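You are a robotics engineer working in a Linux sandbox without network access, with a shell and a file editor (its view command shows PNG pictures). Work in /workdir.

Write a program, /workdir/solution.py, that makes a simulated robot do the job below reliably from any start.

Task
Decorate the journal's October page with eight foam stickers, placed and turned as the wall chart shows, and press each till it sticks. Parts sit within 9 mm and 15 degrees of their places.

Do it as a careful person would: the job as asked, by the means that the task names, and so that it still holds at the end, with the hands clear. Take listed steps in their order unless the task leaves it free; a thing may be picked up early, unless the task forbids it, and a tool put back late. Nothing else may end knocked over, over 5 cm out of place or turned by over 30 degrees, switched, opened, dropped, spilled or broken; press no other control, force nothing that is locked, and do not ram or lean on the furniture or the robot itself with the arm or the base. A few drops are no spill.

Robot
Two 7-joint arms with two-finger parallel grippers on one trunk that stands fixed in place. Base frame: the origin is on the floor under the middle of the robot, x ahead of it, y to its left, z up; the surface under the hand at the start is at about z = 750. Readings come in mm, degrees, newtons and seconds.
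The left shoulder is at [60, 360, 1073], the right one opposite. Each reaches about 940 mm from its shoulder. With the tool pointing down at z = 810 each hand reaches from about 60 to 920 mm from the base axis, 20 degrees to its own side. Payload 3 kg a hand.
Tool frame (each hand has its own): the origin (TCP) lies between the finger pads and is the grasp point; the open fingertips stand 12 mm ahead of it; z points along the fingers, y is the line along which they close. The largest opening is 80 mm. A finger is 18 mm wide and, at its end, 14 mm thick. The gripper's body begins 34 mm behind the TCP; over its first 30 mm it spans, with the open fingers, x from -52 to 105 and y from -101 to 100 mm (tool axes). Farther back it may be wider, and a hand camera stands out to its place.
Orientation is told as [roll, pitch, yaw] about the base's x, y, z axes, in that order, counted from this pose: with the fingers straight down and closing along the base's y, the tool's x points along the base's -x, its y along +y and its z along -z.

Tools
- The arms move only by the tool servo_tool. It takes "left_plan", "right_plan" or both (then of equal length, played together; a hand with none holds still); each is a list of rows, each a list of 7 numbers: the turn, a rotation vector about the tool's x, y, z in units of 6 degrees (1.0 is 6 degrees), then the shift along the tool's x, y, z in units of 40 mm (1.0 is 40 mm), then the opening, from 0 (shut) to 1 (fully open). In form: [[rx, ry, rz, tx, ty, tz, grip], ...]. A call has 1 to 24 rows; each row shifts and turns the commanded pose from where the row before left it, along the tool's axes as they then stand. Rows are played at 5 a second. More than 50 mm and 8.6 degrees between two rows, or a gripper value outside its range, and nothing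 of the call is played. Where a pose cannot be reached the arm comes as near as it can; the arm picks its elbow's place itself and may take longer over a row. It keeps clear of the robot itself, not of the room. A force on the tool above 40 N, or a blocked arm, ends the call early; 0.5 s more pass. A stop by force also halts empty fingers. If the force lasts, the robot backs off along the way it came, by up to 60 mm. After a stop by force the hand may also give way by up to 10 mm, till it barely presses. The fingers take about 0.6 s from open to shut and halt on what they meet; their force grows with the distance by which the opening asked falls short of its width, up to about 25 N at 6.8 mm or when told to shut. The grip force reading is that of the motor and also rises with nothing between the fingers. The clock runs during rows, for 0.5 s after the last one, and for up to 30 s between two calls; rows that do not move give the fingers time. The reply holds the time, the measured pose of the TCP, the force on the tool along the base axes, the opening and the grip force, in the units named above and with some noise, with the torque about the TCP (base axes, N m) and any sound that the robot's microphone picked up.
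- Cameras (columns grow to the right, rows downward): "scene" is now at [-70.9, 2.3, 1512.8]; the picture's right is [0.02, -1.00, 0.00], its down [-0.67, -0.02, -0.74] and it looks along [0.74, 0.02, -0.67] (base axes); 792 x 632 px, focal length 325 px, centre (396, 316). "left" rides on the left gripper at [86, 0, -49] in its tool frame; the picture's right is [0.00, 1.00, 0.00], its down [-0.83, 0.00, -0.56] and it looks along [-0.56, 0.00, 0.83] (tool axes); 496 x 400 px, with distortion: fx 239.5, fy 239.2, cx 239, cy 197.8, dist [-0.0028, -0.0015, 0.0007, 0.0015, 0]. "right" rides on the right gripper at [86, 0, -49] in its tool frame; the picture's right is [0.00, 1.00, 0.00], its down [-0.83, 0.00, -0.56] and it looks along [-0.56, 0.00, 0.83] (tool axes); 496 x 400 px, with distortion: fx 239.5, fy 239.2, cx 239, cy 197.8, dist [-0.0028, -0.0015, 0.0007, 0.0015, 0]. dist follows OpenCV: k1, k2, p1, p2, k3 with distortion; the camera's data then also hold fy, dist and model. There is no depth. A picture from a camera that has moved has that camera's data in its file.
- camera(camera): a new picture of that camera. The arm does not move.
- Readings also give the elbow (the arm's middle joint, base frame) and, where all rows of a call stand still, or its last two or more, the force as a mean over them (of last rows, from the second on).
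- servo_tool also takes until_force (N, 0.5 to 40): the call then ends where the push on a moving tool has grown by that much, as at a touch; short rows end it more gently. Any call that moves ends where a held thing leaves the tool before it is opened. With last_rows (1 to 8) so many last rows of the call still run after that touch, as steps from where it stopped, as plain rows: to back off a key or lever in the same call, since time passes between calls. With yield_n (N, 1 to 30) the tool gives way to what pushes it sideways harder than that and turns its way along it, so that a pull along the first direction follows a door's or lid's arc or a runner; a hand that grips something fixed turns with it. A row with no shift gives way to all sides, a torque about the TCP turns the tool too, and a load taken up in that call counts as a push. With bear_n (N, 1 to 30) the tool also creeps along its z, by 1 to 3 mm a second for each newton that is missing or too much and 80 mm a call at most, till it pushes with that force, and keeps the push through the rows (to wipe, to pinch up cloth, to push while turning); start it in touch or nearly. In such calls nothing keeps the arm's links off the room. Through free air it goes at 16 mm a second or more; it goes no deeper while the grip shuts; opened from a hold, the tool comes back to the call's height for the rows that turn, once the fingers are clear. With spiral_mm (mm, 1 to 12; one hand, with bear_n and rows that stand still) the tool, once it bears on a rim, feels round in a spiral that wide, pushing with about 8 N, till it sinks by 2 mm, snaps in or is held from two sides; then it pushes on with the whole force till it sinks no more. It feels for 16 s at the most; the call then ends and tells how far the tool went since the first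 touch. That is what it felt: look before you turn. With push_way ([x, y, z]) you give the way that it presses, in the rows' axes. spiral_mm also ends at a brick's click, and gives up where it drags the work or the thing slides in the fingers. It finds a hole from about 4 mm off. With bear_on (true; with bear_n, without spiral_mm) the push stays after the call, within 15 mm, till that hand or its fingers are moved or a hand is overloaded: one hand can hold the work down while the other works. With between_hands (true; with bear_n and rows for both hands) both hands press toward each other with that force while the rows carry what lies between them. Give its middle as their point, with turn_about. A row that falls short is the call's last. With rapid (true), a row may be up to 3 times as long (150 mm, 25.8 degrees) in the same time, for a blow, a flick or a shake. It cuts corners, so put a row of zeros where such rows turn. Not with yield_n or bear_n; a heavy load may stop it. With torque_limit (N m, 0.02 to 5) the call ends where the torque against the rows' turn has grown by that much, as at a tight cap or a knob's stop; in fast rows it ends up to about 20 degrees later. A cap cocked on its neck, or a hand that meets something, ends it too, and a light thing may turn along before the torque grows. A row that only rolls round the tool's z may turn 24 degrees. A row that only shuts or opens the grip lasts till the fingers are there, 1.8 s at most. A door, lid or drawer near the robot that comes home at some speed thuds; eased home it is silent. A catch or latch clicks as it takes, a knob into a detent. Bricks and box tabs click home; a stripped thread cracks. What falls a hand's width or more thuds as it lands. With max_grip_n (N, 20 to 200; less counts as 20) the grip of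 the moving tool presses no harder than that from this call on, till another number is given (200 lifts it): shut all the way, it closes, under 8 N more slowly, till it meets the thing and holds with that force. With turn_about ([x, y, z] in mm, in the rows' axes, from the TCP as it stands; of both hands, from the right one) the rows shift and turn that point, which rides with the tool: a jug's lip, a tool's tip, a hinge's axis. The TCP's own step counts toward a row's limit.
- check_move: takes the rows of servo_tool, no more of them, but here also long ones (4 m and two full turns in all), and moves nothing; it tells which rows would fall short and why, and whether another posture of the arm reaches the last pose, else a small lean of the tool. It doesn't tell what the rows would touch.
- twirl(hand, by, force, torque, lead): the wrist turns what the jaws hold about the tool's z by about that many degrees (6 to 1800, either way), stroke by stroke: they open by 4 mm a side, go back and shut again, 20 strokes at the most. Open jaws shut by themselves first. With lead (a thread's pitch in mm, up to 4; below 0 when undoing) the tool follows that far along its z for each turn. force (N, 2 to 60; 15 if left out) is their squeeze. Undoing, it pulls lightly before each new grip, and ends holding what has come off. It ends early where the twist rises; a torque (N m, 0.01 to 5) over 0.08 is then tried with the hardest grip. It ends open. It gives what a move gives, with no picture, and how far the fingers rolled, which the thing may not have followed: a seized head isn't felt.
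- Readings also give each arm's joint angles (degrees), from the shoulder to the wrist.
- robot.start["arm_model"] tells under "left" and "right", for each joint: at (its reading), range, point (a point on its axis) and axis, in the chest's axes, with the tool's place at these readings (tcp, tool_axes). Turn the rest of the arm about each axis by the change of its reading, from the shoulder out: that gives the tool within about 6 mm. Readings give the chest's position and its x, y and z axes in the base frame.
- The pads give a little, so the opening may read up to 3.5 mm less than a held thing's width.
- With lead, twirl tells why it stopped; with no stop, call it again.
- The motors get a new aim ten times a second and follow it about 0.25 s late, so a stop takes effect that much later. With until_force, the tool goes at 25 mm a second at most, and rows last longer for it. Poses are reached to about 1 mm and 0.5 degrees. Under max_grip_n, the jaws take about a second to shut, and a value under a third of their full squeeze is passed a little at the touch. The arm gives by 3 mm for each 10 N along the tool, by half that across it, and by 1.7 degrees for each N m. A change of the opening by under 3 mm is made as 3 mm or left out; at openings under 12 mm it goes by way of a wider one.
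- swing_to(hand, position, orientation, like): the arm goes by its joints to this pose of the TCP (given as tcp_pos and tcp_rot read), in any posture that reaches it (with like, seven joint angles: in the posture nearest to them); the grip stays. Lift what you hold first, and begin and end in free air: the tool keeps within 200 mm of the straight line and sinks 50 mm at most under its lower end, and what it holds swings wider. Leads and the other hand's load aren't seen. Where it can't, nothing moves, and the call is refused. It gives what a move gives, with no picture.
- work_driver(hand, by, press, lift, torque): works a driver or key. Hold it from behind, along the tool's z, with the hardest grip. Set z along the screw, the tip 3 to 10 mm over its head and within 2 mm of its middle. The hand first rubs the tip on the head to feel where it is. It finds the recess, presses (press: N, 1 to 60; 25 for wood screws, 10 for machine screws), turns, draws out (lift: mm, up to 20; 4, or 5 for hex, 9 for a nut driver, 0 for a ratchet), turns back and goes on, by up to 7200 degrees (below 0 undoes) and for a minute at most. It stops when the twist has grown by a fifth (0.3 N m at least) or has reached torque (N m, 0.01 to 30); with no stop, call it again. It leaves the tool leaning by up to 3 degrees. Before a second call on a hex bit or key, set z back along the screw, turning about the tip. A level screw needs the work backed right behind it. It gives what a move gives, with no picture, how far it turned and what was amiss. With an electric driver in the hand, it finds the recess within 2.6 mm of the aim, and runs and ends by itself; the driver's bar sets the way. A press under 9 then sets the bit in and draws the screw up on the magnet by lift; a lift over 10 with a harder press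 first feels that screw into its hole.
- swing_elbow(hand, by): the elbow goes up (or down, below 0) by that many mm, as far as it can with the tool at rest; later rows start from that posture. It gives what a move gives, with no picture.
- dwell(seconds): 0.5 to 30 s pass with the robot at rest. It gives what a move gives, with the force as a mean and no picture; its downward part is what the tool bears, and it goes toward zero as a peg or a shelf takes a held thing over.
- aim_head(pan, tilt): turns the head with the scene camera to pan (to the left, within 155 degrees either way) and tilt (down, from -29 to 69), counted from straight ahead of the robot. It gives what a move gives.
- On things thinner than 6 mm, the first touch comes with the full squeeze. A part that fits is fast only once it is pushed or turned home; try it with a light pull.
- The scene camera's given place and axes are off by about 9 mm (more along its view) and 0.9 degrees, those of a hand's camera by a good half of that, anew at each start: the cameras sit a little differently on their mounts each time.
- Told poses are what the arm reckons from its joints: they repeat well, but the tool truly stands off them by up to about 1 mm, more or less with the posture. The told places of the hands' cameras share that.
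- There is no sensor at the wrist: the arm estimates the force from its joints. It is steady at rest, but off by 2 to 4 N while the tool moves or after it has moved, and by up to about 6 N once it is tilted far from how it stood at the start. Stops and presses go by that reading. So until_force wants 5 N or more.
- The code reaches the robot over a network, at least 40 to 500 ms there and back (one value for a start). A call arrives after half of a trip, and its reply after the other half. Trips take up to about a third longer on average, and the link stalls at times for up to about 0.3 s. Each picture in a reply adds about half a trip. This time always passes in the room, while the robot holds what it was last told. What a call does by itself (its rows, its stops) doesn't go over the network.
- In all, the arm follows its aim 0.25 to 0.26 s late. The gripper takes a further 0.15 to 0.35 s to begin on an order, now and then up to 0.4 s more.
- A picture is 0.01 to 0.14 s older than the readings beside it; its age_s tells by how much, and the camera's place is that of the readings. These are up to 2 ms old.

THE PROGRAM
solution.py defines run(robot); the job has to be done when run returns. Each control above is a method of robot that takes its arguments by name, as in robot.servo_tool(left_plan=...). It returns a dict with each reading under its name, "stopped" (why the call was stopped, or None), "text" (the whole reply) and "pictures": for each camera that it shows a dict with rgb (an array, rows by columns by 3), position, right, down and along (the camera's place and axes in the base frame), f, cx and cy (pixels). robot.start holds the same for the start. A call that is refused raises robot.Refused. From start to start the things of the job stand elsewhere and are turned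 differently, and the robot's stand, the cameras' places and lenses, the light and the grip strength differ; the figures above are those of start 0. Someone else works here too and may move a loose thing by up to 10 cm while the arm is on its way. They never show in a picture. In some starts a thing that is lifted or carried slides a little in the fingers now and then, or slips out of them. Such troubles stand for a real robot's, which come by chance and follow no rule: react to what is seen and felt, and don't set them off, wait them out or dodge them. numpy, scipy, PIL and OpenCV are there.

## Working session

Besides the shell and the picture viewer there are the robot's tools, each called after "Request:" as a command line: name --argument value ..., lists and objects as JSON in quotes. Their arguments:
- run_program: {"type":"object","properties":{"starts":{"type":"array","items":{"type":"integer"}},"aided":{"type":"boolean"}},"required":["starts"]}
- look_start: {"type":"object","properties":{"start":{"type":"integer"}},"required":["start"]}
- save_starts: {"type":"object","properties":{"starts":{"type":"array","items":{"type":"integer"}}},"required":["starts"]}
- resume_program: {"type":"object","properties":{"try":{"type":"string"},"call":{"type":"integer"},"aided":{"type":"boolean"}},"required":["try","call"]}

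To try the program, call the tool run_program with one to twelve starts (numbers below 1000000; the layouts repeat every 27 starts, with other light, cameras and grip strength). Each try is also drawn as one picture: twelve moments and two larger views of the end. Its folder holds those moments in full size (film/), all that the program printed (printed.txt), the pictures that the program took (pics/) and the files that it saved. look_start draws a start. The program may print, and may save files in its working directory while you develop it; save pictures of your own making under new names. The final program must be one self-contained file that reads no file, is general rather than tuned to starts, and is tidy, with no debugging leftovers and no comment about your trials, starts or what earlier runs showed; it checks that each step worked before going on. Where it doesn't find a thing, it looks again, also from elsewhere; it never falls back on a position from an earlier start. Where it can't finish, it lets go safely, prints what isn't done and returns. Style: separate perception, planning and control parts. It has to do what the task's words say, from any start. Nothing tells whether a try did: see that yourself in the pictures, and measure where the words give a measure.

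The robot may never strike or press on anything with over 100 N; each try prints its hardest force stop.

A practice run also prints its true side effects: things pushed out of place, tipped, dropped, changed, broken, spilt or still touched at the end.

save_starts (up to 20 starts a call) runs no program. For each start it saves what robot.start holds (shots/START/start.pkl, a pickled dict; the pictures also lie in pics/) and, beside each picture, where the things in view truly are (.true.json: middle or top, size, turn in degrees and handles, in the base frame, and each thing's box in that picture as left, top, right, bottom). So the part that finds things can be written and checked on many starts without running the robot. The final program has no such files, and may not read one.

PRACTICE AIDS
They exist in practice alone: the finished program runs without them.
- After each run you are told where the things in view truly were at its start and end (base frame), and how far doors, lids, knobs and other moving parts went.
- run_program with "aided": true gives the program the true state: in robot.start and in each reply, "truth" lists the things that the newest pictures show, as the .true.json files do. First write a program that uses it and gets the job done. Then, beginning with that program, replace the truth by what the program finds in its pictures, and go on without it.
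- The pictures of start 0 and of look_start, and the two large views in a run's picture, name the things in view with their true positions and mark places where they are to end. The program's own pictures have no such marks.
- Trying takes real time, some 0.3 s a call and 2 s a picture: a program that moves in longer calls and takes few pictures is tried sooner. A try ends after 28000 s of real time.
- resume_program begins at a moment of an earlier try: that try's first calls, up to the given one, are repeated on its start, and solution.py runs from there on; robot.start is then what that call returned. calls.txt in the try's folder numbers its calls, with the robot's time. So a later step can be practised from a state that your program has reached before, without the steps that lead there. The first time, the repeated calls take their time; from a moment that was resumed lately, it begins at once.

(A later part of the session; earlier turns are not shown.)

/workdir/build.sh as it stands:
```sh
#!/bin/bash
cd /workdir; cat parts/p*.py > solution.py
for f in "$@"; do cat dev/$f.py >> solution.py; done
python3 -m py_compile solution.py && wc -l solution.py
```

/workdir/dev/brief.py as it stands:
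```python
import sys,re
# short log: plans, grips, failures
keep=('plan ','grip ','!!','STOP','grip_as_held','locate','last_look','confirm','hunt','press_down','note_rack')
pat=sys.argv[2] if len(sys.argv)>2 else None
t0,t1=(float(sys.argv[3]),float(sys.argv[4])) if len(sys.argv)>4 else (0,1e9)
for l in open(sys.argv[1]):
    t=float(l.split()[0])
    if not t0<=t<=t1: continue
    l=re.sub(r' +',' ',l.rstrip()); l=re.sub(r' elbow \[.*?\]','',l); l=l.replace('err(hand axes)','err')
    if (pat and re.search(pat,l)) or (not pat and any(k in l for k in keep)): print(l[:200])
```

```bash
cd /workdir && cat parts/p7*; grep -n "^def \|^class \|    def \|^[A-Z_]* = " parts/p1* parts/p2* parts/p4*
```

```text
# ---------------------------------------------------------------------------------------------
# Control
# ---------------------------------------------------------------------------------------------

ROWS_PER_CALL = 24
ROW_MM, ROW_DEGREES = 40.0, 6.0         # the units of a row
UPRIGHT = np.diag([-1.0, 1.0, -1.0])    # tool axes at zero roll, pitch and yaw
DOWN = np.array([0.0, 0.0, -1.0])
STROKE_PACE = 36.0
LEAST_GRIP_STEP = 3.2
GENTLEST_GRIP = 20.0
FOAM_SQUEEZE = (1.8, 12.0)              # least and most that a well gripped sticker answers with
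MOST_STIFFNESS = 3.2                    # N per mm, of the arm on foam


class Arm:
    """One arm with its gripper and camera."""

    def __init__(self, robot, hand):
        self.robot, self.hand = robot, hand
        self.mount = np.zeros(4)
        self.biases = [np.zeros(3)]     # of the TCP's readings, against the camera's told places
        self.touches = []               # how far above their reckoned heights surfaces were met
        self.trail = []                 # the poses at which the last moves ended
        self.pose = np.zeros(5)
        self.note(robot.start)
        self.asked_opening = min(self.opening, FULL_OPENING)

    def note(self, reply):
        def reading(name):
            return reply[f"{self.hand}_{name}"]

        turn = Rotation.from_euler("xyz", reading("tcp_rot"), degrees=True)
        self.axes = turn.as_matrix() @ UPRIGHT
        yaw = self.pose[3] + wrapped(bearing(self.axes[:2, 1]) - 90.0 - self.pose[3])
        tilt = np.degrees(np.arctan2(self.axes[2, 0], -self.axes[2, 2]))
        self.tcp_reading = np.array(reading("tcp_pos"))
        self.pose = np.r_[self.tcp_reading - np.median(self.biases[-5:], 0), yaw, tilt]
        self.joints, self.elbow = np.array(reading("joint angles")), np.array(reading("elbow"))
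        self.opening, self.squeeze = reading("grip_width"), reading("grasp_force")
        self.force = np.array(reply.get(f"{self.hand}_mean force", reading("wrist_force")))

    def play(self, steps, **options):
        """Play rows of [turn, shift] with the opening asked; returns why they stopped, or None."""
        for first in range(0, len(steps), ROWS_PER_CALL):
            rows = [[*map(float, step), self.asked_opening / FULL_OPENING]
                    for step in steps[first:first + ROWS_PER_CALL]]
            try:
                reply = self.robot.servo_tool(**{f"{self.hand}_plan": rows}, **options)
            except self.robot.Refused as refusal:
                raise Failure(f"the {self.hand} arm refused a move: {refusal}") from refusal
            self.note(reply)
            self.trail.append(self.pose)
            if reply["stopped"]:
                return reply["stopped"]
        return None

    def steps_through(self, poses):
        points = np.r_[[self.pose[:3]], poses[:, :3]]
        axes = np.r_[[self.axes], tool_axes(poses)]
        back = axes[:-1].transpose(0, 2, 1)
        turns = Rotation.from_matrix(back @ axes[1:]).as_rotvec(degrees=True)
        shifts = (back @ np.diff(points, axis=0)[..., None])[..., 0]
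        return np.c_[turns / ROW_DEGREES, shifts / ROW_MM]

    def follow(self, waypoints, pace=40.0):
        """Go through poses in free air, at so many mm a row, and come to rest at the last."""
        ahead = subdivided([self.pose, *waypoints], pace, 7.0)
        goal, carrying, false_alarms = ahead[-1:], self.holding, 0
        while len(ahead):
            leg = ahead[:ROWS_PER_CALL - 2]
            stop = self.play(np.r_[self.steps_through(leg), np.zeros((2, 6))])
            if not stop:
                ahead = ahead[len(leg):]
                continue
            # Foam that gives in the grip may lose touch with a pad for a moment.
            false_alarms += 1
            if "left the tool" not in stop or self.holding != carrying or false_alarms > 5:
                raise Failure(f"the {self.hand} arm was stopped: {stop}")
            nearest = np.linalg.norm((leg - self.pose) * [1, 1, 1, 5, 5], axis=1).argmin()
            ahead = np.r_[subdivided([self.pose, leg[nearest]], pace, 7.0), ahead[nearest + 1:]]
        if 1.2 < np.linalg.norm(self.pose - goal) < 8.0:
            self.play(np.r_[self.steps_through(goal), np.zeros((2, 6))])
        if np.linalg.norm(self.pose - goal) > 3.0:
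            raise OutOfReach(f"the {self.hand} arm falls short of a pose")

    @property
    def wound_up(self):
        """Whether the upper arm has rolled over, which leaves its joints little room."""
        return abs(self.joints[2]) > 100.0

    def swing_home(self):
        """From near the parked pose, go to it in the posture that leaves the joints most room."""
        try:
            self.note(self.robot.swing_to(
                hand=self.hand, position=PARKED[self.hand][:3].tolist(),
                orientation=[0.0, 0.0, 0.0], like=PARKED_JOINTS))
        except self.robot.Refused as refusal:
            raise OutOfReach(f"the {self.hand} arm refused to swing: {refusal}") from refusal

    def raise_elbow(self):
        """Bring the elbow above the shoulder, so that the forearm comes down steeply."""
        if self.elbow[2] < SHOULDER[self.hand][2] + 100.0:
            try:
                self.note(self.robot.swing_elbow(hand=self.hand, by=300.0))
            except self.robot.Refused as refusal:
                raise OutOfReach(f"the {self.hand} elbow refused to rise: {refusal}") from refusal
        if self.elbow[2] < SHOULDER[self.hand][2]:
            raise OutOfReach(f"the {self.hand} elbow stays low")

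    def shift(self, by, pace, rest=2, **options):
        """Shift the arm's aim, also against a load; returns why it stopped, or None."""
        count = max(1, int(np.ceil(np.linalg.norm(by) / pace)))
        step = np.r_[np.zeros(3), self.axes.T @ by / count / ROW_MM]
        return self.play(np.r_[[step] * count, np.zeros((rest, 6))], **options)

    def set_opening(self, opening):
        """Move the fingers, and wait till they and the foam between them have settled."""
        opening = float(np.clip(opening, 0.0, FULL_OPENING))
        if opening == self.asked_opening:
            return
        self.asked_opening = opening
        for _ in range(5):
            stop = self.play(np.zeros((7, 6)), max_grip_n=GENTLEST_GRIP)
            if not stop and (self.opening < 10.0 or self.squeeze < FOAM_SQUEEZE[1]):
                break

    @property
    def holding(self):
        return self.squeeze > 0.9 and self.opening > 10.0

    def grip(self, width, squash):
        """Close on foam of about this width; returns whether it feels like that."""
        self.set_opening(width - squash)
        if self.squeeze < FOAM_SQUEEZE[0]:
            self.set_opening(self.asked_opening - LEAST_GRIP_STEP)
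        elif self.squeeze > FOAM_SQUEEZE[1]:    # the fingers overshot and stay there
            self.set_opening(self.asked_opening + LEAST_GRIP_STEP)
        return self.holding and self.squeeze < FOAM_SQUEEZE[1]

    def let_go_moving(self, goal, opening):
        """Open the fingers during a steady stroke to a pose."""
        self.asked_opening = float(min(opening, FULL_OPENING))
        stop = self.shift(goal[:3] - self.pose[:3], STROKE_PACE)
        if stop:
            raise Failure(f"the {self.hand} arm was stopped: {stop}")

    def feel_down(self, pose, above, beyond=0.0):
        """Lower the hand from so far above a pose to so far beyond it; returns if it touched."""
        self.follow([raised(pose, above + 8.0), raised(pose, above)], pace=12.0)
        for _ in range(3):
            way = DOWN * (self.pose[2] - pose[2] + beyond)
            if not self.shift(way, 1.0, rest=0, until_force=6.0):
                return False
            if self.pose[2] < pose[2] + self.touch_height + 1.0:
                break
        return True

    @property
    def touch_height(self):
        """How far above a surface's reckoned height the fingertips meet it."""
        return float(np.median(self.touches)) if self.touches else 1.0

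    def set_down(self, pose, above=4.0):
        """Bring the fingertips onto the surface that a pose has them on, or else to the pose."""
        if not self.feel_down(pose, above, 4.5):
            self.follow([raised(pose, self.touch_height + 0.5)], pace=2.0)
        elif abs(self.pose[2] - pose[2]) < 2.5:
            self.touches.append(self.pose[2] - pose[2])

    def press_down(self, top, force, seconds):
        """Press straight down at a pose that just touches; returns the force that was kept up."""
        self.follow([raised(top, 12.0)])
        self.follow([raised(top, 2.5)], pace=4.0)
        unloaded, start = self.force[2], self.pose[2]
        step, depth = 2.5, 0.0
        while step > 0.3 and depth < 16.0:
            if self.shift(DOWN * step, 0.8):
                raise Failure("the press was stopped")
            depth += step
            step = min(force - (self.force[2] - unloaded), 0.7 * force) / MOST_STIFFNESS
        if self.play(np.zeros((round(5 * seconds), 6))):
            raise Failure("the press was stopped")
        kept = self.force[2] - unloaded
        self.shift(-DOWN * depth, 0.8, rest=0)
        self.follow([np.r_[self.pose[:2], start + 15.0, self.pose[3:]]], pace=8.0)
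        return kept

    def look(self, frames=1):
        """A view from the hand's camera; several frames give one with less grain."""
        shots = [self.robot.camera(camera=self.hand)["pictures"][self.hand] for _ in range(frames)]
        picture = {**shots[-1], "rgb": np.mean([shot["rgb"] for shot in shots], 0)}
        view = View(picture, self.opening, self.mount)
        self.biases.append(self.tcp_reading - view.tcp)
        self.pose[:3] = view.tcp
        return view
parts/p1_geometry.py:7:def wrapped(angle):
parts/p1_geometry.py:11:def heading(angle):
parts/p1_geometry.py:16:def bearing(vector):
parts/p1_geometry.py:20:def turned(points, angle):
parts/p1_geometry.py:28:def at_height(points, z):
parts/p1_geometry.py:33:def unit(vectors):
parts/p1_geometry.py:37:def grid(xs, ys):
parts/p1_geometry.py:42:def disc(diameter):
parts/p1_geometry.py:46:class Place(NamedTuple):
parts/p1_geometry.py:60:    def xy(self):
parts/p1_geometry.py:64:    def lean(self):
parts/p1_geometry.py:68:    def tipping(self):
parts/p1_geometry.py:71:    def on_face(self, offsets):
parts/p1_geometry.py:75:    def face_height(self, points):
parts/p1_geometry.py:79:    def outward(self, points):
parts/p1_geometry.py:83:    def inward(self, points):
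parts/p1_geometry.py:86:    def carrying(self, other):
parts/p1_geometry.py:90:    def relative_to(self, frame):
parts/p1_geometry.py:93:    def offset_from(self, other):
parts/p1_geometry.py:101:def tool_axes(poses):
parts/p1_geometry.py:110:def hand_place(pose):
parts/p1_geometry.py:115:def raised(pose, by):
parts/p1_geometry.py:119:def tip_depth(tilt):
parts/p1_geometry.py:125:def box_corners(low, high):
parts/p2_view.py:7:def edge_sides(layer, fine, coarse, noise):
parts/p2_view.py:12:class View:
parts/p2_view.py:15:    def __init__(self, picture, opening, mount):
parts/p2_view.py:29:    def with_mount(self, mount):
parts/p2_view.py:32:    def from_tool(self, points):
parts/p2_view.py:35:    def pixels(self, points):
parts/p2_view.py:48:    def rays(self, pixels):
parts/p2_view.py:54:    def on_level(self, pixels, z):
parts/p2_view.py:58:    def sample(self, layer, points):
parts/p2_view.py:63:    def free(self):
parts/p2_view.py:76:    def logs(self):
parts/p2_view.py:81:    def colour(self):
parts/p2_view.py:87:    def tint(self):
parts/p2_view.py:92:    def relief(self):
parts/p2_view.py:97:    def ink(self):
parts/p2_view.py:103:def first_edge(profile):
parts/p2_view.py:113:def pad_marks(view, side):
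parts/p2_view.py:143:PAD_BUMP = np.array([-6.0, -2.1, 4.0])     # tool axes; y counts from the half opening
parts/p2_view.py:144:PAD_FRONT = np.array([9.0, 5.0, 9.3])
parts/p2_view.py:147:def measure_mount(view, marks):
parts/p2_view.py:149:    def misfit(mount):
parts/p4_chart.py:7:FRAME_MARGIN = 1.0    # from the page's edge to the middle of the line drawn around it
parts/p4_chart.py:11:class Side:
parts/p4_chart.py:18:class Sticker:
parts/p4_chart.py:26:    def pattern(self):
parts/p4_chart.py:30:    def outline(self):
parts/p4_chart.py:33:    def lowest_at(self, place):
parts/p4_chart.py:38:def sharpened_corners(corners, ink):
parts/p4_chart.py:54:def find_chart_frame(view):
parts/p4_chart.py:78:def triangulate(views, pixels):
parts/p4_chart.py:86:def flattened(layer, corners):
parts/p4_chart.py:95:def printed_area(colour, ink):
parts/p4_chart.py:110:def faint_strokes(brightness, printed):
parts/p4_chart.py:119:def foam_area(shape, strokes):
parts/p4_chart.py:130:def convex_outline(points, margin):
parts/p4_chart.py:141:def printed_face(colour, shape, strokes):
parts/p4_chart.py:151:def blank_back(shape, face):
parts/p4_chart.py:163:def read_chart(view, corners):
```

```bash
cd /workdir && cp -r parts dev/parts_034 && ./build.sh debug && cat dev/sum.sh
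```

```text
2340 solution.py
#!/bin/bash
# sum.sh RUN : short summary of each try of a run
for d in /workdir/runs/$1_*; do echo "== ${d##*/} $(head -1 $d/fin.txt 2>/dev/null) | $(sed -n 2p $d/fin.txt 2>/dev/null | cut -c1-160)"; python3 /workdir/dev/brief.py $d/log.txt '!! (lay|pick|press|hunt|park|travel|plan|prepare|withdraw|let_go)|  hunt| hunt [a-z]+( [a-z]+)?$|swing' | cut -c1-${2:-110} | head -${3:-14}; done
```

Request:
run_program --starts '[4000,4001,4002,4003,4004,4005,4006,4007,4008,4009,4010,4011]' --aided true

```text
start 4000: the program ran to its end; ended at 1348 s after 695 calls; force stops 0; side effects: none; picture: runs/035_start4000/film.png
truly, at the start (base frame, mm): foam ice cream sticker middle [828.0, -135.0, 780.0], turned -86.0 degrees; foam donut sticker middle [696.0, -89.0, 780.0], turned -86.0 degrees; foam ice lolly sticker middle [756.0, -84.0, 780.0], turned -86.0 degrees; foam macaron sticker middle [823.0, -79.0, 780.0], turned -86.0 degrees; foam cupcake sticker middle [704.0, -201.0, 780.0], turned -86.0 degrees; foam cheesecake sticker middle [760.0, -140.0, 780.0], turned -86.0 degrees; foam chocolate cake sticker middle [764.0, -196.0, 780.0], turned -86.0 degrees; foam strawberry sticker middle [700.0, -145.0, 780.0], turned -86.0 degrees; magenta gel pen cap middle [658.0, 53.0, 885.0], turned 67.0 degrees; pink highlighter cap middle [675.0, 85.0, 866.0], turned 77.0 degrees; black fineliner cap middle [669.0, 29.0, 879.0], turned 64.0 degrees; grey fineliner cap middle [704.0, 97.0, 879.0], turned 170.0 degrees; blue fineliner cap middle [693.0, 18.0, 879.0], turned 82.0 degrees; mint highlighter cap middle [728.0, 75.0, 866.0], turned 119.0 degrees; magenta gel pen middle [668.0, 54.0, 827.0], turned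 67.0 degrees; lilac highlighter cap middle [724.0, 35.0, 866.0], turned 78.0 degrees
truly, at the end (base frame, mm): foam ice cream sticker middle [679.0, 220.0, 759.0], turned -76.0 degrees; foam donut sticker middle [689.0, 173.0, 759.0], turned -95.0 degrees; foam ice lolly sticker middle [681.0, 130.0, 759.0], turned -114.0 degrees; foam macaron sticker middle [615.0, 130.0, 759.0], turned -90.0 degrees; foam cupcake sticker middle [530.0, 225.0, 759.0], turned -70.0 degrees; foam cheesecake sticker middle [525.0, 179.0, 759.0], turned -90.0 degrees; foam chocolate cake sticker middle [532.0, 132.0, 759.0], turned -110.0 degrees; foam strawberry sticker middle [577.0, 232.0, 759.0], turned -90.0 degrees; washi tape roll middle [535.0, 568.0, 757.0], turned -20.0 degrees; cupcake sticker middle [558.0, 498.0, 762.0], turned -94.0 degrees; donut sticker middle [606.0, 491.0, 759.0], turned -94.0 degrees; cheesecake sticker middle [557.0, 468.0, 762.0], turned -94.0 degrees; star sticker sheet middle [600.0, 640.0, 750.0], turned -97.0 degrees; sticker pack middle [633.0, 459.0, 757.0], turned -94.0 degrees; sticker book cover middle [570.0, 445.0, 757.0], turned to -0.0 degrees (shut 0.0, open 175.0); ice cream sticker middle [617.0, 436.0, 758.0], turned -94.0 degrees
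truly, parts that move: sticker sheet fold turns from 0 (shut) to 70 (open) degrees: 0 at the start, 0 to 0 on the way, -0 at the end; sticker pack end flap turns from 0 (shut) to 178 (open) degrees: -0 at the start, -0 to -0 on the way, -0 at the end; sticker sheet fold turns from 0 (shut) to 70 (open) degrees: -0 at the start, -0 to -0 on the way, -0 at the end; thermal printer power switch slides from 0 (shut) to 10 (open) mm: 0 at the start, 0 to 0 on the way, 0 at the end; print key slides from 0 (shut) to 2 (open) mm: -0 at the start, -0 to -0 on the way, -0 at the end; thermal printer lid turns from 0 (shut) to 105 (open) degrees: -0 at the start, -0 to -0 on the way, -0 at the end; thermal printer design dial turns from -45 (shut) to 45 (open) degrees: -0 at the start, -0 to -0 on the way, -0 at the end; october page turns from 0 (shut) to 178 (open) degrees: -0 at the start, -0 to -0 on the way, -0 at the end
Done: the sticker for 28 mm from the page's left and 30 mm from its top, off by 1.5 mm and 3 degrees.
Done: the sticker for 77 mm from the page's left and 24 mm from its top, off by 1.1 mm and 6 degrees.
Done: the sticker for 120 mm from the page's left and 33 mm from its top, off by 1.9 mm and 5 degrees.
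Done: the sticker for 119 mm from the page's left and 99 mm from its top, off by 0.6 mm and 0 degrees.
Done: the sticker for 19 mm from the page's left and 136 mm from its top, off by 1.7 mm and 0 degrees.
Done: the sticker for 23 mm from the page's left and 183 mm from its top, off by 0.3 mm and 0 degrees.
Done: the sticker for 69 mm from the page's left and 185 mm from its top, off by 1.7 mm and 6 degrees.
Done: the sticker for 117 mm from the page's left and 180 mm from its top, off by 1.2 mm and 1 degrees.

start 4001: the program ran to its end; ended at 1070 s after 564 calls; force stops 0; side effects: none; picture: runs/035_start4001/film.png
truly, at the start (base frame, mm): foam ice cream sticker middle [818.0, -172.0, 780.0], turned -90.0 degrees; foam donut sticker middle [690.0, -116.0, 780.0], turned -90.0 degrees; foam ice lolly sticker middle [750.0, -116.0, 780.0], turned -90.0 degrees; foam macaron sticker middle [818.0, -116.0, 780.0], turned -90.0 degrees; foam cupcake sticker middle [690.0, -228.0, 780.0], turned -90.0 degrees; foam cheesecake sticker middle [750.0, -172.0, 780.0], turned -90.0 degrees; foam chocolate cake sticker middle [750.0, -228.0, 780.0], turned -90.0 degrees; foam strawberry sticker middle [690.0, -172.0, 780.0], turned -90.0 degrees; magenta gel pen cap middle [658.0, 3.0, 885.0], turned 67.0 degrees; pink highlighter cap middle [675.0, 35.0, 866.0], turned 77.0 degrees; grey fineliner cap middle [704.0, 47.0, 879.0], turned 170.0 degrees; black fineliner cap middle [669.0, -21.0, 879.0], turned 64.0 degrees; thermal printer design dial middle [629.0, -352.0, 807.0], turned to -0.0 degrees (shut -45.0, open 45.0); blue fineliner cap middle [693.0, -32.0, 879.0], turned 82.0 degrees; mint highlighter cap middle [728.0,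 25.0, 866.0], turned 119.0 degrees; print key middle [627.0, -380.0, 802.0], slid to -0.0 (shut 0.0, open 2.0)
truly, at the end (base frame, mm): foam ice cream sticker middle [680.0, 171.0, 759.0], turned -77.0 degrees; foam donut sticker middle [688.0, 125.0, 759.0], turned -97.0 degrees; foam ice lolly sticker middle [681.0, 81.0, 759.0], turned -112.0 degrees; foam macaron sticker middle [615.0, 80.0, 759.0], turned -89.0 degrees; foam cupcake sticker middle [529.0, 175.0, 759.0], turned -72.0 degrees; foam cheesecake sticker middle [524.0, 131.0, 759.0], turned -88.0 degrees; foam chocolate cake sticker middle [531.0, 83.0, 759.0], turned -111.0 degrees; foam strawberry sticker middle [576.0, 181.0, 759.0], turned -90.0 degrees; star sticker sheet middle [600.0, 590.0, 750.0], turned -97.0 degrees; washi tape roll middle [535.0, 518.0, 757.0], turned -20.0 degrees; thermal printer power switch middle [625.0, -399.0, 805.0], slid to 0.0 (shut 0.0, open 10.0); print key middle [627.0, -380.0, 802.0], slid to -0.0 (shut 0.0, open 2.0); donut sticker middle [606.0, 441.0, 759.0], turned -94.0 degrees; washi tape roll middle [715.0, 585.0, 757.0], turned -90.0 degrees; birthday list card middle [625.0, 705.0, 750.0], turned -96.0 degrees; thermal printer design dial middle [629.0, -352.0, 807.0], turned to -0.0 degrees (shut -45.0, open 45.0)
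truly, parts that move: thermal printer design dial turns from -45 (shut) to 45 (open) degrees: -0 at the start, -0 to -0 on the way, -0 at the end; print key slides from 0 (shut) to 2 (open) mm: -0 at the start, -0 to -0 on the way, -0 at the end; thermal printer power switch slides from 0 (shut) to 10 (open) mm: 0 at the start, 0 to 0 on the way, 0 at the end; thermal printer lid turns from 0 (shut) to 105 (open) degrees: -0 at the start, -0 to -0 on the way, -0 at the end; tracker page fold turns from 0 (shut) to 60 (open) degrees: -0.6 at the start, -0.7 to -0.6 on the way, -0.6 at the end; tracker page fold turns from 0 (shut) to 60 (open) degrees: 0 at the start, 0 to 0.1 on the way, 0.1 at the end; tracker page fold turns from 0 (shut) to 60 (open) degrees: 0 at the start, 0 to 0.2 on the way, 0.2 at the end; october page turns from 0 (shut) to 178 (open) degrees: -0 at the start, -0 to -0 on the way, -0 at the end
Done: the sticker for 28 mm from the page's left and 30 mm from its top, off by 2.6 mm and 2 degrees.
Done: the sticker for 77 mm from the page's left and 24 mm from its top, off by 1.9 mm and 7 degrees.
Done: the sticker for 120 mm from the page's left and 33 mm from its top, off by 0.5 mm and 2 degrees.
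Done: the sticker for 119 mm from the page's left and 99 mm from its top, off by 0.7 mm and 1 degrees.
Done: the sticker for 19 mm from the page's left and 135 mm from its top, off by 0.8 mm and 1 degrees.
Done: the sticker for 23 mm from the page's left and 183 mm from its top, off by 0.1 mm and 2 degrees.
Done: the sticker for 68 mm from the page's left and 185 mm from its top, off by 2.0 mm and 0 degrees.
Done: the sticker for 117 mm from the page's left and 180 mm from its top, off by 0.7 mm and 0 degrees.

start 4002: the program ran to its end; ended at 1010 s after 544 calls; force stops 0; side effects: none; picture: runs/035_start4002/film.png
truly, at the start (base frame, mm): foam ice cream sticker middle [851.0, -66.0, 780.0], turned -83.0 degrees; foam donut sticker middle [716.0, -27.0, 780.0], turned -83.0 degrees; foam ice lolly sticker middle [776.0, -20.0, 780.0], turned -83.0 degrees; foam macaron sticker middle [843.0, -11.0, 780.0], turned -83.0 degrees; foam cupcake sticker middle [731.0, -138.0, 780.0], turned -83.0 degrees; foam cheesecake sticker middle [783.0, -75.0, 780.0], turned -83.0 degrees; foam chocolate cake sticker middle [790.0, -131.0, 780.0], turned -83.0 degrees; foam strawberry sticker middle [723.0, -83.0, 780.0], turned -83.0 degrees; grey fineliner cap middle [704.0, 147.0, 879.0], turned 170.0 degrees; pink highlighter cap middle [675.0, 135.0, 866.0], turned 77.0 degrees; magenta gel pen cap middle [658.0, 103.0, 885.0], turned 67.0 degrees; thermal printer design dial middle [629.0, -252.0, 807.0], turned to -0.0 degrees (shut -45.0, open 45.0); black fineliner cap middle [669.0, 79.0, 879.0], turned 64.0 degrees; mint highlighter cap middle [728.0, 125.0, 866.0], turned 119.0 degrees; print key middle [627.0, -280.0, 802.0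], slid to -0.0 (shut 0.0, open 2.0); thermal printer power switch middle [625.0, -299.0, 805.0], slid to 0.0 (shut 0.0, open 10.0)
truly, at the end (base frame, mm): foam ice cream sticker middle [875.0, -63.0, 766.0], turned -79.0 degrees; foam donut sticker middle [689.0, 223.0, 759.0], turned -87.0 degrees; foam ice lolly sticker middle [681.0, 182.0, 759.0], turned -113.0 degrees; foam macaron sticker middle [614.0, 181.0, 759.0], turned -89.0 degrees; foam cupcake sticker middle [529.0, 274.0, 759.0], turned -68.0 degrees; foam cheesecake sticker middle [524.0, 231.0, 759.0], turned -87.0 degrees; foam chocolate cake sticker middle [531.0, 184.0, 759.0], turned -110.0 degrees; foam strawberry sticker middle [576.0, 279.0, 759.0], turned -90.0 degrees; cupcake sticker middle [558.0, 548.0, 762.0], turned -94.0 degrees; donut sticker middle [606.0, 541.0, 759.0], turned -94.0 degrees; washi tape roll middle [535.0, 618.0, 757.0], turned -20.0 degrees; sticker pack middle [633.0, 509.0, 757.0], turned -94.0 degrees; sticker book cover middle [570.0, 495.0, 757.0], turned to -0.0 degrees (shut 0.0, open 175.0); macaron sticker middle [563.0, 479.0, 761.0], turned -91.0 degrees; ice cream sticker middle [617.0, 486.0, 758.0], turned -94.0 degrees; sticker book middle [570.0, 495.0, 753.0], turned -93.0 degrees
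truly, parts that move: thermal printer design dial turns from -45 (shut) to 45 (open) degrees: -0 at the start, -0 to -0 on the way, -0 at the end; print key slides from 0 (shut) to 2 (open) mm: -0 at the start, -0 to -0 on the way, -0 at the end; thermal printer power switch slides from 0 (shut) to 10 (open) mm: 0 at the start, 0 to 0 on the way, 0 at the end; sticker sheet fold turns from 0 (shut) to 70 (open) degrees: 0 at the start, 0 to 0 on the way, 0 at the end; sticker pack end flap turns from 0 (shut) to 178 (open) degrees: -0 at the start, -0 to -0 on the way, -0 at the end; sticker sheet fold turns from 0 (shut) to 70 (open) degrees: 0 at the start, 0 to 0 on the way, 0 at the end; sticker sheet fold turns from 0 (shut) to 70 (open) degrees: -0 at the start, -0 to -0 on the way, -0 at the end; october page turns from 0 (shut) to 178 (open) degrees: -0 at the start, -0 to -0 on the way, -0 at the end
Not done: the sticker for 28 mm from the page's left and 30 mm from its top: no grip on it is within reach and clear of other things.
Done: the sticker for 77 mm from the page's left and 24 mm from its top, off by 1.0 mm and 3 degrees.
Done: the sticker for 120 mm from the page's left and 33 mm from its top, off by 0.7 mm and 3 degrees.
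Done: the sticker for 119 mm from the page's left and 99 mm from its top, off by 0.2 mm and 0 degrees.
Done: the sticker for 19 mm from the page's left and 135 mm from its top, off by 1.6 mm and 1 degrees.
Done: the sticker for 23 mm from the page's left and 183 mm from its top, off by 1.2 mm and 1 degrees.
Done: the sticker for 68 mm from the page's left and 185 mm from its top, off by 2.3 mm and 3 degrees.
Done: the sticker for 117 mm from the page's left and 180 mm from its top, off by 0.9 mm and 0 degrees.

start 4003: the program ran to its end; ended at 1035 s after 486 calls; force stops 0; side effects: none; picture: runs/035_start4003/film.png
truly, at the start (base frame, mm): foam ice cream sticker middle [857.0, -121.0, 780.0], turned -88.0 degrees; foam donut sticker middle [726.0, -71.0, 780.0], turned -88.0 degrees; foam ice lolly sticker middle [786.0, -68.0, 780.0], turned -88.0 degrees; foam macaron sticker middle [854.0, -66.0, 780.0], turned -88.0 degrees; foam cupcake sticker middle [731.0, -183.0, 780.0], turned -88.0 degrees; foam cheesecake sticker middle [789.0, -124.0, 780.0], turned -88.0 degrees; foam chocolate cake sticker middle [791.0, -180.0, 780.0], turned -88.0 degrees; foam strawberry sticker middle [729.0, -127.0, 780.0], turned -88.0 degrees; magenta gel pen cap middle [658.0, 53.0, 885.0], turned 67.0 degrees; pink highlighter cap middle [675.0, 85.0, 866.0], turned 77.0 degrees; black fineliner cap middle [669.0, 29.0, 879.0], turned 64.0 degrees; grey fineliner cap middle [704.0, 97.0, 879.0], turned 170.0 degrees; blue fineliner cap middle [693.0, 18.0, 879.0], turned 82.0 degrees; mint highlighter cap middle [728.0, 75.0, 866.0], turned 119.0 degrees; magenta gel pen middle [668.0, 54.0, 827.0], turned 67.0 degrees; lilac highlighter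 cap middle [724.0, 35.0, 866.0], turned 78.0 degrees
truly, at the end (base frame, mm): foam ice cream sticker middle [678.0, 220.0, 759.0], turned -79.0 degrees; foam donut sticker middle [689.0, 174.0, 759.0], turned -85.0 degrees; foam ice lolly sticker middle [681.0, 132.0, 759.0], turned -111.0 degrees; foam macaron sticker middle [613.0, 131.0, 759.0], turned -90.0 degrees; foam cupcake sticker middle [530.0, 226.0, 759.0], turned -70.0 degrees; foam cheesecake sticker middle [524.0, 183.0, 759.0], turned -89.0 degrees; foam chocolate cake sticker middle [532.0, 133.0, 759.0], turned -108.0 degrees; foam strawberry sticker middle [577.0, 232.0, 759.0], turned -88.0 degrees; washi tape roll middle [535.0, 568.0, 757.0], turned -20.0 degrees; cupcake sticker middle [558.0, 498.0, 762.0], turned -94.0 degrees; donut sticker middle [606.0, 491.0, 759.0], turned -94.0 degrees; cheesecake sticker middle [557.0, 468.0, 762.0], turned -94.0 degrees; star sticker sheet middle [600.0, 640.0, 750.0], turned -97.0 degrees; chocolate cake sticker middle [646.0, 490.0, 757.0], turned -94.0 degrees; clear sticker sheet middle [618.0, 460.0, 758.0], turned -94.0 degrees; sticker pack middle [633.0, 459.0, 757.0], turned -94.0 degrees
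truly, parts that move: sticker sheet fold turns from 0 (shut) to 70 (open) degrees: 0 at the start, 0 to 0 on the way, -0 at the end; sticker pack end flap turns from 0 (shut) to 178 (open) degrees: -0 at the start, -0 to -0 on the way, -0 at the end; thermal printer design dial turns from -45 (shut) to 45 (open) degrees: -0 at the start, -0 to -0 on the way, -0 at the end; sticker sheet fold turns from 0 (shut) to 70 (open) degrees: 0 at the start, 0 to 0 on the way, 0 at the end; sticker sheet fold turns from 0 (shut) to 70 (open) degrees: -0 at the start, -0 to -0 on the way, -0 at the end; thermal printer power switch slides from 0 (shut) to 10 (open) mm: 0 at the start, 0 to 0 on the way, 0 at the end; print key slides from 0 (shut) to 2 (open) mm: -0 at the start, -0 to -0 on the way, -0 at the end; thermal printer lid turns from 0 (shut) to 105 (open) degrees: -0 at the start, -0 to -0 on the way, -0 at the end
Done: the sticker for 28 mm from the page's left and 30 mm from its top, off by 1.1 mm and 0 degrees.
Done: the sticker for 77 mm from the page's left and 24 mm from its top, off by 1.5 mm and 4 degrees.
Done: the sticker for 120 mm from the page's left and 33 mm from its top, off by 0.9 mm and 2 degrees.
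Done: the sticker for 119 mm from the page's left and 99 mm from its top, off by 0.6 mm and 0 degrees.
Done: the sticker for 19 mm from the page's left and 136 mm from its top, off by 1.5 mm and 1 degrees.
Done: the sticker for 23 mm from the page's left and 183 mm from its top, off by 1.7 mm and 1 degrees.
Done: the sticker for 68 mm from the page's left and 185 mm from its top, off by 2.3 mm and 0 degrees.
Done: the sticker for 117 mm from the page's left and 180 mm from its top, off by 0.9 mm and 3 degrees.

start 4004: the program ran to its end; ended at 1045 s after 480 calls; force stops 0; side effects: none; picture: runs/035_start4004/film.png
truly, at the start (base frame, mm): foam ice cream sticker middle [813.0, -56.0, 780.0], turned -93.0 degrees; foam donut sticker middle [687.0, 6.0, 780.0], turned -93.0 degrees; foam ice lolly sticker middle [747.0, 3.0, 780.0], turned -93.0 degrees; foam macaron sticker middle [815.0, 0.0, 780.0], turned -93.0 degrees; foam cupcake sticker middle [682.0, -106.0, 780.0], turned -93.0 degrees; foam cheesecake sticker middle [745.0, -53.0, 780.0], turned -93.0 degrees; foam chocolate cake sticker middle [742.0, -109.0, 780.0], turned -93.0 degrees; foam strawberry sticker middle [685.0, -50.0, 780.0], turned -93.0 degrees; grey fineliner cap middle [704.0, 197.0, 879.0], turned 170.0 degrees; magenta gel pen cap middle [658.0, 153.0, 885.0], turned 67.0 degrees; pink highlighter cap middle [675.0, 185.0, 866.0], turned 77.0 degrees; black fineliner cap middle [669.0, 129.0, 879.0], turned 64.0 degrees; mint highlighter cap middle [728.0, 175.0, 866.0], turned 119.0 degrees; blue fineliner cap middle [693.0, 118.0, 879.0], turned 82.0 degrees; thermal printer design dial middle [629.0, -202.0, 807.0], turned to -0.0 degrees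 (shut -45.0, open 45.0); thermal printer power switch middle [625.0, -249.0, 805.0], slid to 0.0 (shut 0.0, open 10.0)
truly, at the end (base frame, mm): foam ice cream sticker middle [680.0, 320.0, 759.0], turned -76.0 degrees; foam donut sticker middle [690.0, 273.0, 759.0], turned -94.0 degrees; foam ice lolly sticker middle [682.0, 231.0, 759.0], turned -114.0 degrees; foam macaron sticker middle [614.0, 231.0, 759.0], turned -87.0 degrees; foam cupcake sticker middle [531.0, 323.0, 759.0], turned -69.0 degrees; foam cheesecake sticker middle [528.0, 279.0, 759.0], turned -91.0 degrees; foam chocolate cake sticker middle [533.0, 233.0, 759.0], turned -110.0 degrees; foam strawberry sticker middle [577.0, 330.0, 759.0], turned -90.0 degrees; cheesecake sticker middle [557.0, 568.0, 762.0], turned -94.0 degrees; sticker sheet fold middle [572.0, 563.0, 761.0], turned to 0.0 degrees (shut 0.0, open 70.0); cupcake sticker middle [558.0, 598.0, 762.0], turned -94.0 degrees; sticker sheet fold middle [541.0, 565.0, 762.0], turned to -0.0 degrees (shut 0.0, open 70.0); donut sticker middle [606.0, 591.0, 759.0], turned -94.0 degrees; macaron sticker middle [563.0, 529.0, 761.0], turned -91.0 degrees; clear sticker sheet middle [618.0, 560.0, 758.0], turned -94.0 degrees; sticker book cover middle [570.0, 545.0, 757.0], turned to -0.0 degrees (shut 0.0, open 175.0)
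truly, parts that move: thermal printer design dial turns from -45 (shut) to 45 (open) degrees: -0 at the start, -0 to -0 on the way, -0 at the end; thermal printer power switch slides from 0 (shut) to 10 (open) mm: 0 at the start, 0 to 0 on the way, 0 at the end; print key slides from 0 (shut) to 2 (open) mm: -0 at the start, -0 to -0 on the way, -0 at the end; sticker sheet fold turns from 0 (shut) to 70 (open) degrees: 0 at the start, 0 to 0 on the way, 0 at the end; sticker pack end flap turns from 0 (shut) to 178 (open) degrees: -0 at the start, -0 to -0 on the way, -0 at the end; sticker sheet fold turns from 0 (shut) to 70 (open) degrees: -0 at the start, -0 to -0 on the way, -0 at the end; sticker book cover turns from 0 (shut) to 175 (open) degrees: -0 at the start, -0 to -0 on the way, -0 at the end; thermal printer lid turns from 0 (shut) to 105 (open) degrees: -0 at the start, -0 to -0 on the way, -0 at the end
Done: the sticker for 28 mm from the page's left and 30 mm from its top, off by 1.2 mm and 3 degrees.
Done: the sticker for 77 mm from the page's left and 24 mm from its top, off by 1.7 mm and 5 degrees.
Done: the sticker for 120 mm from the page's left and 33 mm from its top, off by 1.8 mm and 4 degrees.
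Done: the sticker for 119 mm from the page's left and 99 mm from its top, off by 1.1 mm and 3 degrees.
Done: the sticker for 19 mm from the page's left and 135 mm from its top, off by 0.3 mm and 0 degrees.
Done: the sticker for 23 mm from the page's left and 183 mm from its top, off by 1.6 mm and 0 degrees.
Done: the sticker for 68 mm from the page's left and 185 mm from its top, off by 1.7 mm and 1 degrees.
Done: the sticker for 117 mm from the page's left and 180 mm from its top, off by 0.5 mm and 0 degrees.

start 4005: the program ran to its end; ended at 1031 s after 492 calls; force stops 0; side effects: none; picture: runs/035_start4005/film.png
truly, at the start (base frame, mm): foam ice cream sticker middle [833.0, -56.0, 780.0], turned -71.0 degrees; foam donut sticker middle [694.0, -44.0, 780.0], turned -71.0 degrees; foam ice lolly sticker middle [750.0, -25.0, 780.0], turned -71.0 degrees; foam macaron sticker middle [815.0, -3.0, 780.0], turned -71.0 degrees; foam cupcake sticker middle [729.0, -150.0, 780.0], turned -71.0 degrees; foam cheesecake sticker middle [768.0, -78.0, 780.0], turned -71.0 degrees; foam chocolate cake sticker middle [786.0, -131.0, 780.0], turned -71.0 degrees; foam strawberry sticker middle [712.0, -97.0, 780.0], turned -71.0 degrees; magenta gel pen cap middle [658.0, 103.0, 885.0], turned 67.0 degrees; thermal printer power switch middle [625.0, -299.0, 805.0], slid to 0.0 (shut 0.0, open 10.0); pink highlighter cap middle [675.0, 135.0, 866.0], turned 77.0 degrees; print key middle [627.0, -280.0, 802.0], slid to -0.0 (shut 0.0, open 2.0); thermal printer design dial middle [629.0, -252.0, 807.0], turned to -0.0 degrees (shut -45.0, open 45.0); grey fineliner cap middle [704.0, 147.0, 879.0], turned 170.0 degrees; black fineliner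 cap middle [669.0, 79.0, 879.0], turned 64.0 degrees; thermal printer lid middle [699.0, -280.0, 805.0], turned to -0.0 degrees (shut 0.0, open 105.0)
truly, at the end (base frame, mm): foam ice cream sticker middle [680.0, 268.0, 759.0], turned -80.0 degrees; foam donut sticker middle [689.0, 223.0, 759.0], turned -93.0 degrees; foam ice lolly sticker middle [681.0, 182.0, 759.0], turned -109.0 degrees; foam macaron sticker middle [613.0, 182.0, 759.0], turned -91.0 degrees; foam cupcake sticker middle [529.0, 275.0, 759.0], turned -69.0 degrees; foam cheesecake sticker middle [526.0, 232.0, 759.0], turned -88.0 degrees; foam chocolate cake sticker middle [530.0, 182.0, 759.0], turned -112.0 degrees; foam strawberry sticker middle [577.0, 281.0, 759.0], turned -89.0 degrees; cupcake sticker middle [558.0, 548.0, 762.0], turned -94.0 degrees; donut sticker middle [606.0, 541.0, 759.0], turned -94.0 degrees; cheesecake sticker middle [557.0, 518.0, 762.0], turned -94.0 degrees; sticker sheet fold middle [572.0, 513.0, 761.0], turned to 0.0 degrees (shut 0.0, open 70.0); sticker pack end flap middle [535.0, 516.0, 764.0], turned to -0.0 degrees (shut 0.0, open 178.0); clear sticker sheet middle [618.0, 510.0, 758.0], turned -94.0 degrees; washi tape roll middle [535.0, 618.0, 757.0], turned -20.0 degrees; chocolate cake sticker middle [646.0, 540.0, 757.0], turned -94.0 degrees
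truly, parts that move: thermal printer power switch slides from 0 (shut) to 10 (open) mm: 0 at the start, 0 to 0 on the way, 0 at the end; print key slides from 0 (shut) to 2 (open) mm: -0 at the start, -0 to -0 on the way, -0 at the end; thermal printer design dial turns from -45 (shut) to 45 (open) degrees: -0 at the start, -0 to -0 on the way, -0 at the end; thermal printer lid turns from 0 (shut) to 105 (open) degrees: -0 at the start, -0 to -0 on the way, -0 at the end; sticker sheet fold turns from 0 (shut) to 70 (open) degrees: 0 at the start, 0 to 0 on the way, 0 at the end; sticker pack end flap turns from 0 (shut) to 178 (open) degrees: -0 at the start, -0 to -0 on the way, -0 at the end; sticker sheet fold turns from 0 (shut) to 70 (open) degrees: -0 at the start, -0 to -0 on the way, -0 at the end; sticker sheet fold turns from 0 (shut) to 70 (open) degrees: 0 at the start, 0 to 0 on the way, 0 at the end
Done: the sticker for 28 mm from the page's left and 30 mm from its top, off by 1.1 mm and 0 degrees.
Done: the sticker for 77 mm from the page's left and 24 mm from its top, off by 1.6 mm and 3 degrees.
Done: the sticker for 120 mm from the page's left and 33 mm from its top, off by 0.8 mm and 0 degrees.
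Done: the sticker for 119 mm from the page's left and 99 mm from its top, off by 2.0 mm and 1 degrees.
Done: the sticker for 19 mm from the page's left and 135 mm from its top, off by 1.0 mm and 1 degrees.
Done: the sticker for 23 mm from the page's left and 183 mm from its top, off by 0.9 mm and 0 degrees.
Done: the sticker for 68 mm from the page's left and 185 mm from its top, off by 1.8 mm and 1 degrees.
Done: the sticker for 117 mm from the page's left and 180 mm from its top, off by 3.0 mm and 2 degrees.

start 4006: the program ran to its end; ended at 900 s after 444 calls; force stops 0; side effects: none; picture: runs/035_start4006/film.png
truly, at the start (base frame, mm): foam ice cream sticker middle [828.0, 9.0, 780.0], turned -96.0 degrees; foam donut sticker middle [706.0, 79.0, 780.0], turned -96.0 degrees; foam ice lolly sticker middle [766.0, 72.0, 780.0], turned -96.0 degrees; foam macaron sticker middle [834.0, 65.0, 780.0], turned -96.0 degrees; foam cupcake sticker middle [695.0, -33.0, 780.0], turned -96.0 degrees; foam cheesecake sticker middle [760.0, 17.0, 780.0], turned -96.0 degrees; foam chocolate cake sticker middle [754.0, -39.0, 780.0], turned -96.0 degrees; foam strawberry sticker middle [701.0, 23.0, 780.0], turned -96.0 degrees; magenta gel pen cap middle [658.0, 203.0, 885.0], turned 67.0 degrees; pink highlighter cap middle [675.0, 235.0, 866.0], turned 77.0 degrees; grey fineliner cap middle [704.0, 247.0, 879.0], turned 170.0 degrees; black fineliner cap middle [669.0, 179.0, 879.0], turned 64.0 degrees; blue fineliner cap middle [693.0, 168.0, 879.0], turned 82.0 degrees; mint highlighter cap middle [728.0, 225.0, 866.0], turned 119.0 degrees; magenta gel pen middle [668.0, 204.0, 827.0], turned 67.0 degrees; lilac highlighter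 cap middle [724.0, 185.0, 866.0], turned 78.0 degrees
truly, at the end (base frame, mm): foam ice cream sticker middle [680.0, 369.0, 759.0], turned -79.0 degrees; foam donut sticker middle [689.0, 323.0, 759.0], turned -85.0 degrees; foam ice lolly sticker middle [681.0, 281.0, 759.0], turned -113.0 degrees; foam macaron sticker middle [614.0, 280.0, 759.0], turned -89.0 degrees; foam cupcake sticker middle [529.0, 375.0, 759.0], turned -69.0 degrees; foam cheesecake sticker middle [527.0, 328.0, 759.0], turned -88.0 degrees; foam chocolate cake sticker middle [532.0, 284.0, 759.0], turned -109.0 degrees; foam strawberry sticker middle [577.0, 381.0, 759.0], turned -89.0 degrees; macaron sticker middle [563.0, 579.0, 761.0], turned -91.0 degrees; sticker book cover middle [570.0, 595.0, 757.0], turned to -0.0 degrees (shut 0.0, open 175.0); ice cream sticker middle [617.0, 586.0, 758.0], turned -94.0 degrees; tracker page fold middle [607.0, 522.0, 758.0], turned to 0.9 degrees (shut 0.0, open 60.0); sticker book middle [570.0, 595.0, 753.0], turned -93.0 degrees; sticker pack middle [633.0, 609.0, 757.0], turned -94.0 degrees; donut sticker middle [606.0, 641.0, 759.0], turned -94.0 degrees; tracker page fold middle [607.0, 482.0, 762.0], turned to 1.9 degrees (shut 0.0, open 60.0)
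truly, parts that move: thermal printer power switch slides from 0 (shut) to 10 (open) mm: 0 at the start, 0 to 0 on the way, 0 at the end; thermal printer design dial turns from -45 (shut) to 45 (open) degrees: -0 at the start, -0 to -0 on the way, -0 at the end; print key slides from 0 (shut) to 2 (open) mm: -0 at the start, -0 to -0 on the way, -0 at the end; sticker sheet fold turns from 0 (shut) to 70 (open) degrees: 0 at the start, 0 to 0 on the way, 0 at the end; sticker pack end flap turns from 0 (shut) to 178 (open) degrees: -0 at the start, -0 to -0 on the way, -0 at the end; sticker sheet fold turns from 0 (shut) to 70 (open) degrees: 0 at the start, 0 to 0 on the way, 0 at the end; sticker book cover turns from 0 (shut) to 175 (open) degrees: -0 at the start, -0 to -0 on the way, -0 at the end; sticker sheet fold turns from 0 (shut) to 70 (open) degrees: -0 at the start, -0 to -0 on the way, -0 at the end
Done: the sticker for 28 mm from the page's left and 30 mm from its top, off by 1.3 mm and 0 degrees.
Done: the sticker for 77 mm from the page's left and 24 mm from its top, off by 0.5 mm and 3 degrees.
Done: the sticker for 120 mm from the page's left and 33 mm from its top, off by 1.2 mm and 3 degrees.
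Done: the sticker for 119 mm from the page's left and 99 mm from its top, off by 0.6 mm and 1 degrees.
Done: the sticker for 19 mm from the page's left and 136 mm from its top, off by 0.6 mm and 0 degrees.
Done: the sticker for 23 mm from the page's left and 183 mm from its top, off by 1.3 mm and 0 degrees.
Done: the sticker for 68 mm from the page's left and 185 mm from its top, off by 4.0 mm and 0 degrees.
Done: the sticker for 117 mm from the page's left and 180 mm from its top, off by 0.9 mm and 1 degrees.

start 4007: the program ran to its end; ended at 978 s after 504 calls; force stops 0; side effects: none; picture: runs/035_start4007/film.png
truly, at the start (base frame, mm): foam ice cream sticker middle [830.0, -138.0, 780.0], turned -101.0 degrees; foam donut sticker middle [714.0, -59.0, 780.0], turned -101.0 degrees; foam ice lolly sticker middle [773.0, -70.0, 780.0], turned -101.0 degrees; foam macaron sticker middle [840.0, -83.0, 780.0], turned -101.0 degrees; foam cupcake sticker middle [693.0, -169.0, 780.0], turned -101.0 degrees; foam cheesecake sticker middle [762.0, -125.0, 780.0], turned -101.0 degrees; foam chocolate cake sticker middle [752.0, -180.0, 780.0], turned -101.0 degrees; foam strawberry sticker middle [703.0, -114.0, 780.0], turned -101.0 degrees; thermal printer design dial middle [629.0, -302.0, 807.0], turned to -0.0 degrees (shut -45.0, open 45.0); print key middle [627.0, -330.0, 802.0], slid to -0.0 (shut 0.0, open 2.0); thermal printer power switch middle [625.0, -349.0, 805.0], slid to 0.0 (shut 0.0, open 10.0); grey fineliner cap middle [704.0, 97.0, 879.0], turned 170.0 degrees; magenta gel pen cap middle [658.0, 53.0, 885.0], turned 67.0 degrees; pink highlighter cap middle [675.0, 85.0, 866.0], turned 77.0 degrees; thermal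 printer lid middle [699.0, -330.0, 805.0], turned to -0.0 degrees (shut 0.0, open 105.0); black fineliner cap middle [669.0, 29.0, 879.0], turned 64.0 degrees
truly, at the end (base frame, mm): foam ice cream sticker middle [680.0, 218.0, 759.0], turned -80.0 degrees; foam donut sticker middle [690.0, 173.0, 759.0], turned -84.0 degrees; foam ice lolly sticker middle [681.0, 131.0, 759.0], turned -112.0 degrees; foam macaron sticker middle [613.0, 131.0, 759.0], turned -91.0 degrees; foam cupcake sticker middle [531.0, 225.0, 759.0], turned -72.0 degrees; foam cheesecake sticker middle [526.0, 180.0, 759.0], turned -87.0 degrees; foam chocolate cake sticker middle [531.0, 132.0, 759.0], turned -111.0 degrees; foam strawberry sticker middle [577.0, 230.0, 759.0], turned -89.0 degrees; washi tape roll middle [535.0, 568.0, 757.0], turned -20.0 degrees; cupcake sticker middle [558.0, 498.0, 762.0], turned -94.0 degrees; donut sticker middle [606.0, 491.0, 759.0], turned -94.0 degrees; cheesecake sticker middle [557.0, 468.0, 762.0], turned -94.0 degrees; star sticker sheet middle [600.0, 640.0, 750.0], turned -97.0 degrees; chocolate cake sticker middle [646.0, 490.0, 757.0], turned -94.0 degrees; clear sticker sheet middle [618.0, 460.0, 758.0], turned -94.0 degrees; sticker pack middle [633.0, 459.0, 757.0], turned -94.0 degrees
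truly, parts that move: thermal printer design dial turns from -45 (shut) to 45 (open) degrees: -0 at the start, -0 to -0 on the way, -0 at the end; print key slides from 0 (shut) to 2 (open) mm: -0 at the start, -0 to -0 on the way, -0 at the end; thermal printer power switch slides from 0 (shut) to 10 (open) mm: 0 at the start, 0 to 0 on the way, 0 at the end; thermal printer lid turns from 0 (shut) to 105 (open) degrees: -0 at the start, -0 to -0 on the way, -0 at the end; sticker sheet fold turns from 0 (shut) to 70 (open) degrees: 0 at the start, 0 to 0 on the way, -0 at the end; sticker pack end flap turns from 0 (shut) to 178 (open) degrees: -0 at the start, -0 to -0 on the way, -0 at the end; october page turns from 0 (shut) to 178 (open) degrees: -0 at the start, -0 to -0 on the way, -0 at the end; tracker page turns from 0 (shut) to 124 (open) degrees: -0.3 at the start, -22.8 to -0.3 on the way, -4.2 at the end
Done: the sticker for 28 mm from the page's left and 30 mm from its top, off by 0.5 mm and 0 degrees.
Done: the sticker for 77 mm from the page's left and 24 mm from its top, off by 1.6 mm and 6 degrees.
Done: the sticker for 120 mm from the page's left and 33 mm from its top, off by 1.0 mm and 3 degrees.
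Done: the sticker for 119 mm from the page's left and 99 mm from its top, off by 2.0 mm and 2 degrees.
Done: the sticker for 19 mm from the page's left and 135 mm from its top, off by 0.6 mm and 1 degrees.
Done: the sticker for 23 mm from the page's left and 183 mm from its top, off by 0.7 mm and 3 degrees.
Done: the sticker for 68 mm from the page's left and 185 mm from its top, off by 1.3 mm and 2 degrees.
Done: the sticker for 117 mm from the page's left and 180 mm from its top, off by 1.7 mm and 1 degrees.

start 4008: the program ran to its end; ended at 1083 s after 495 calls; force stops 0; side effects: none; picture: runs/035_start4008/film.png
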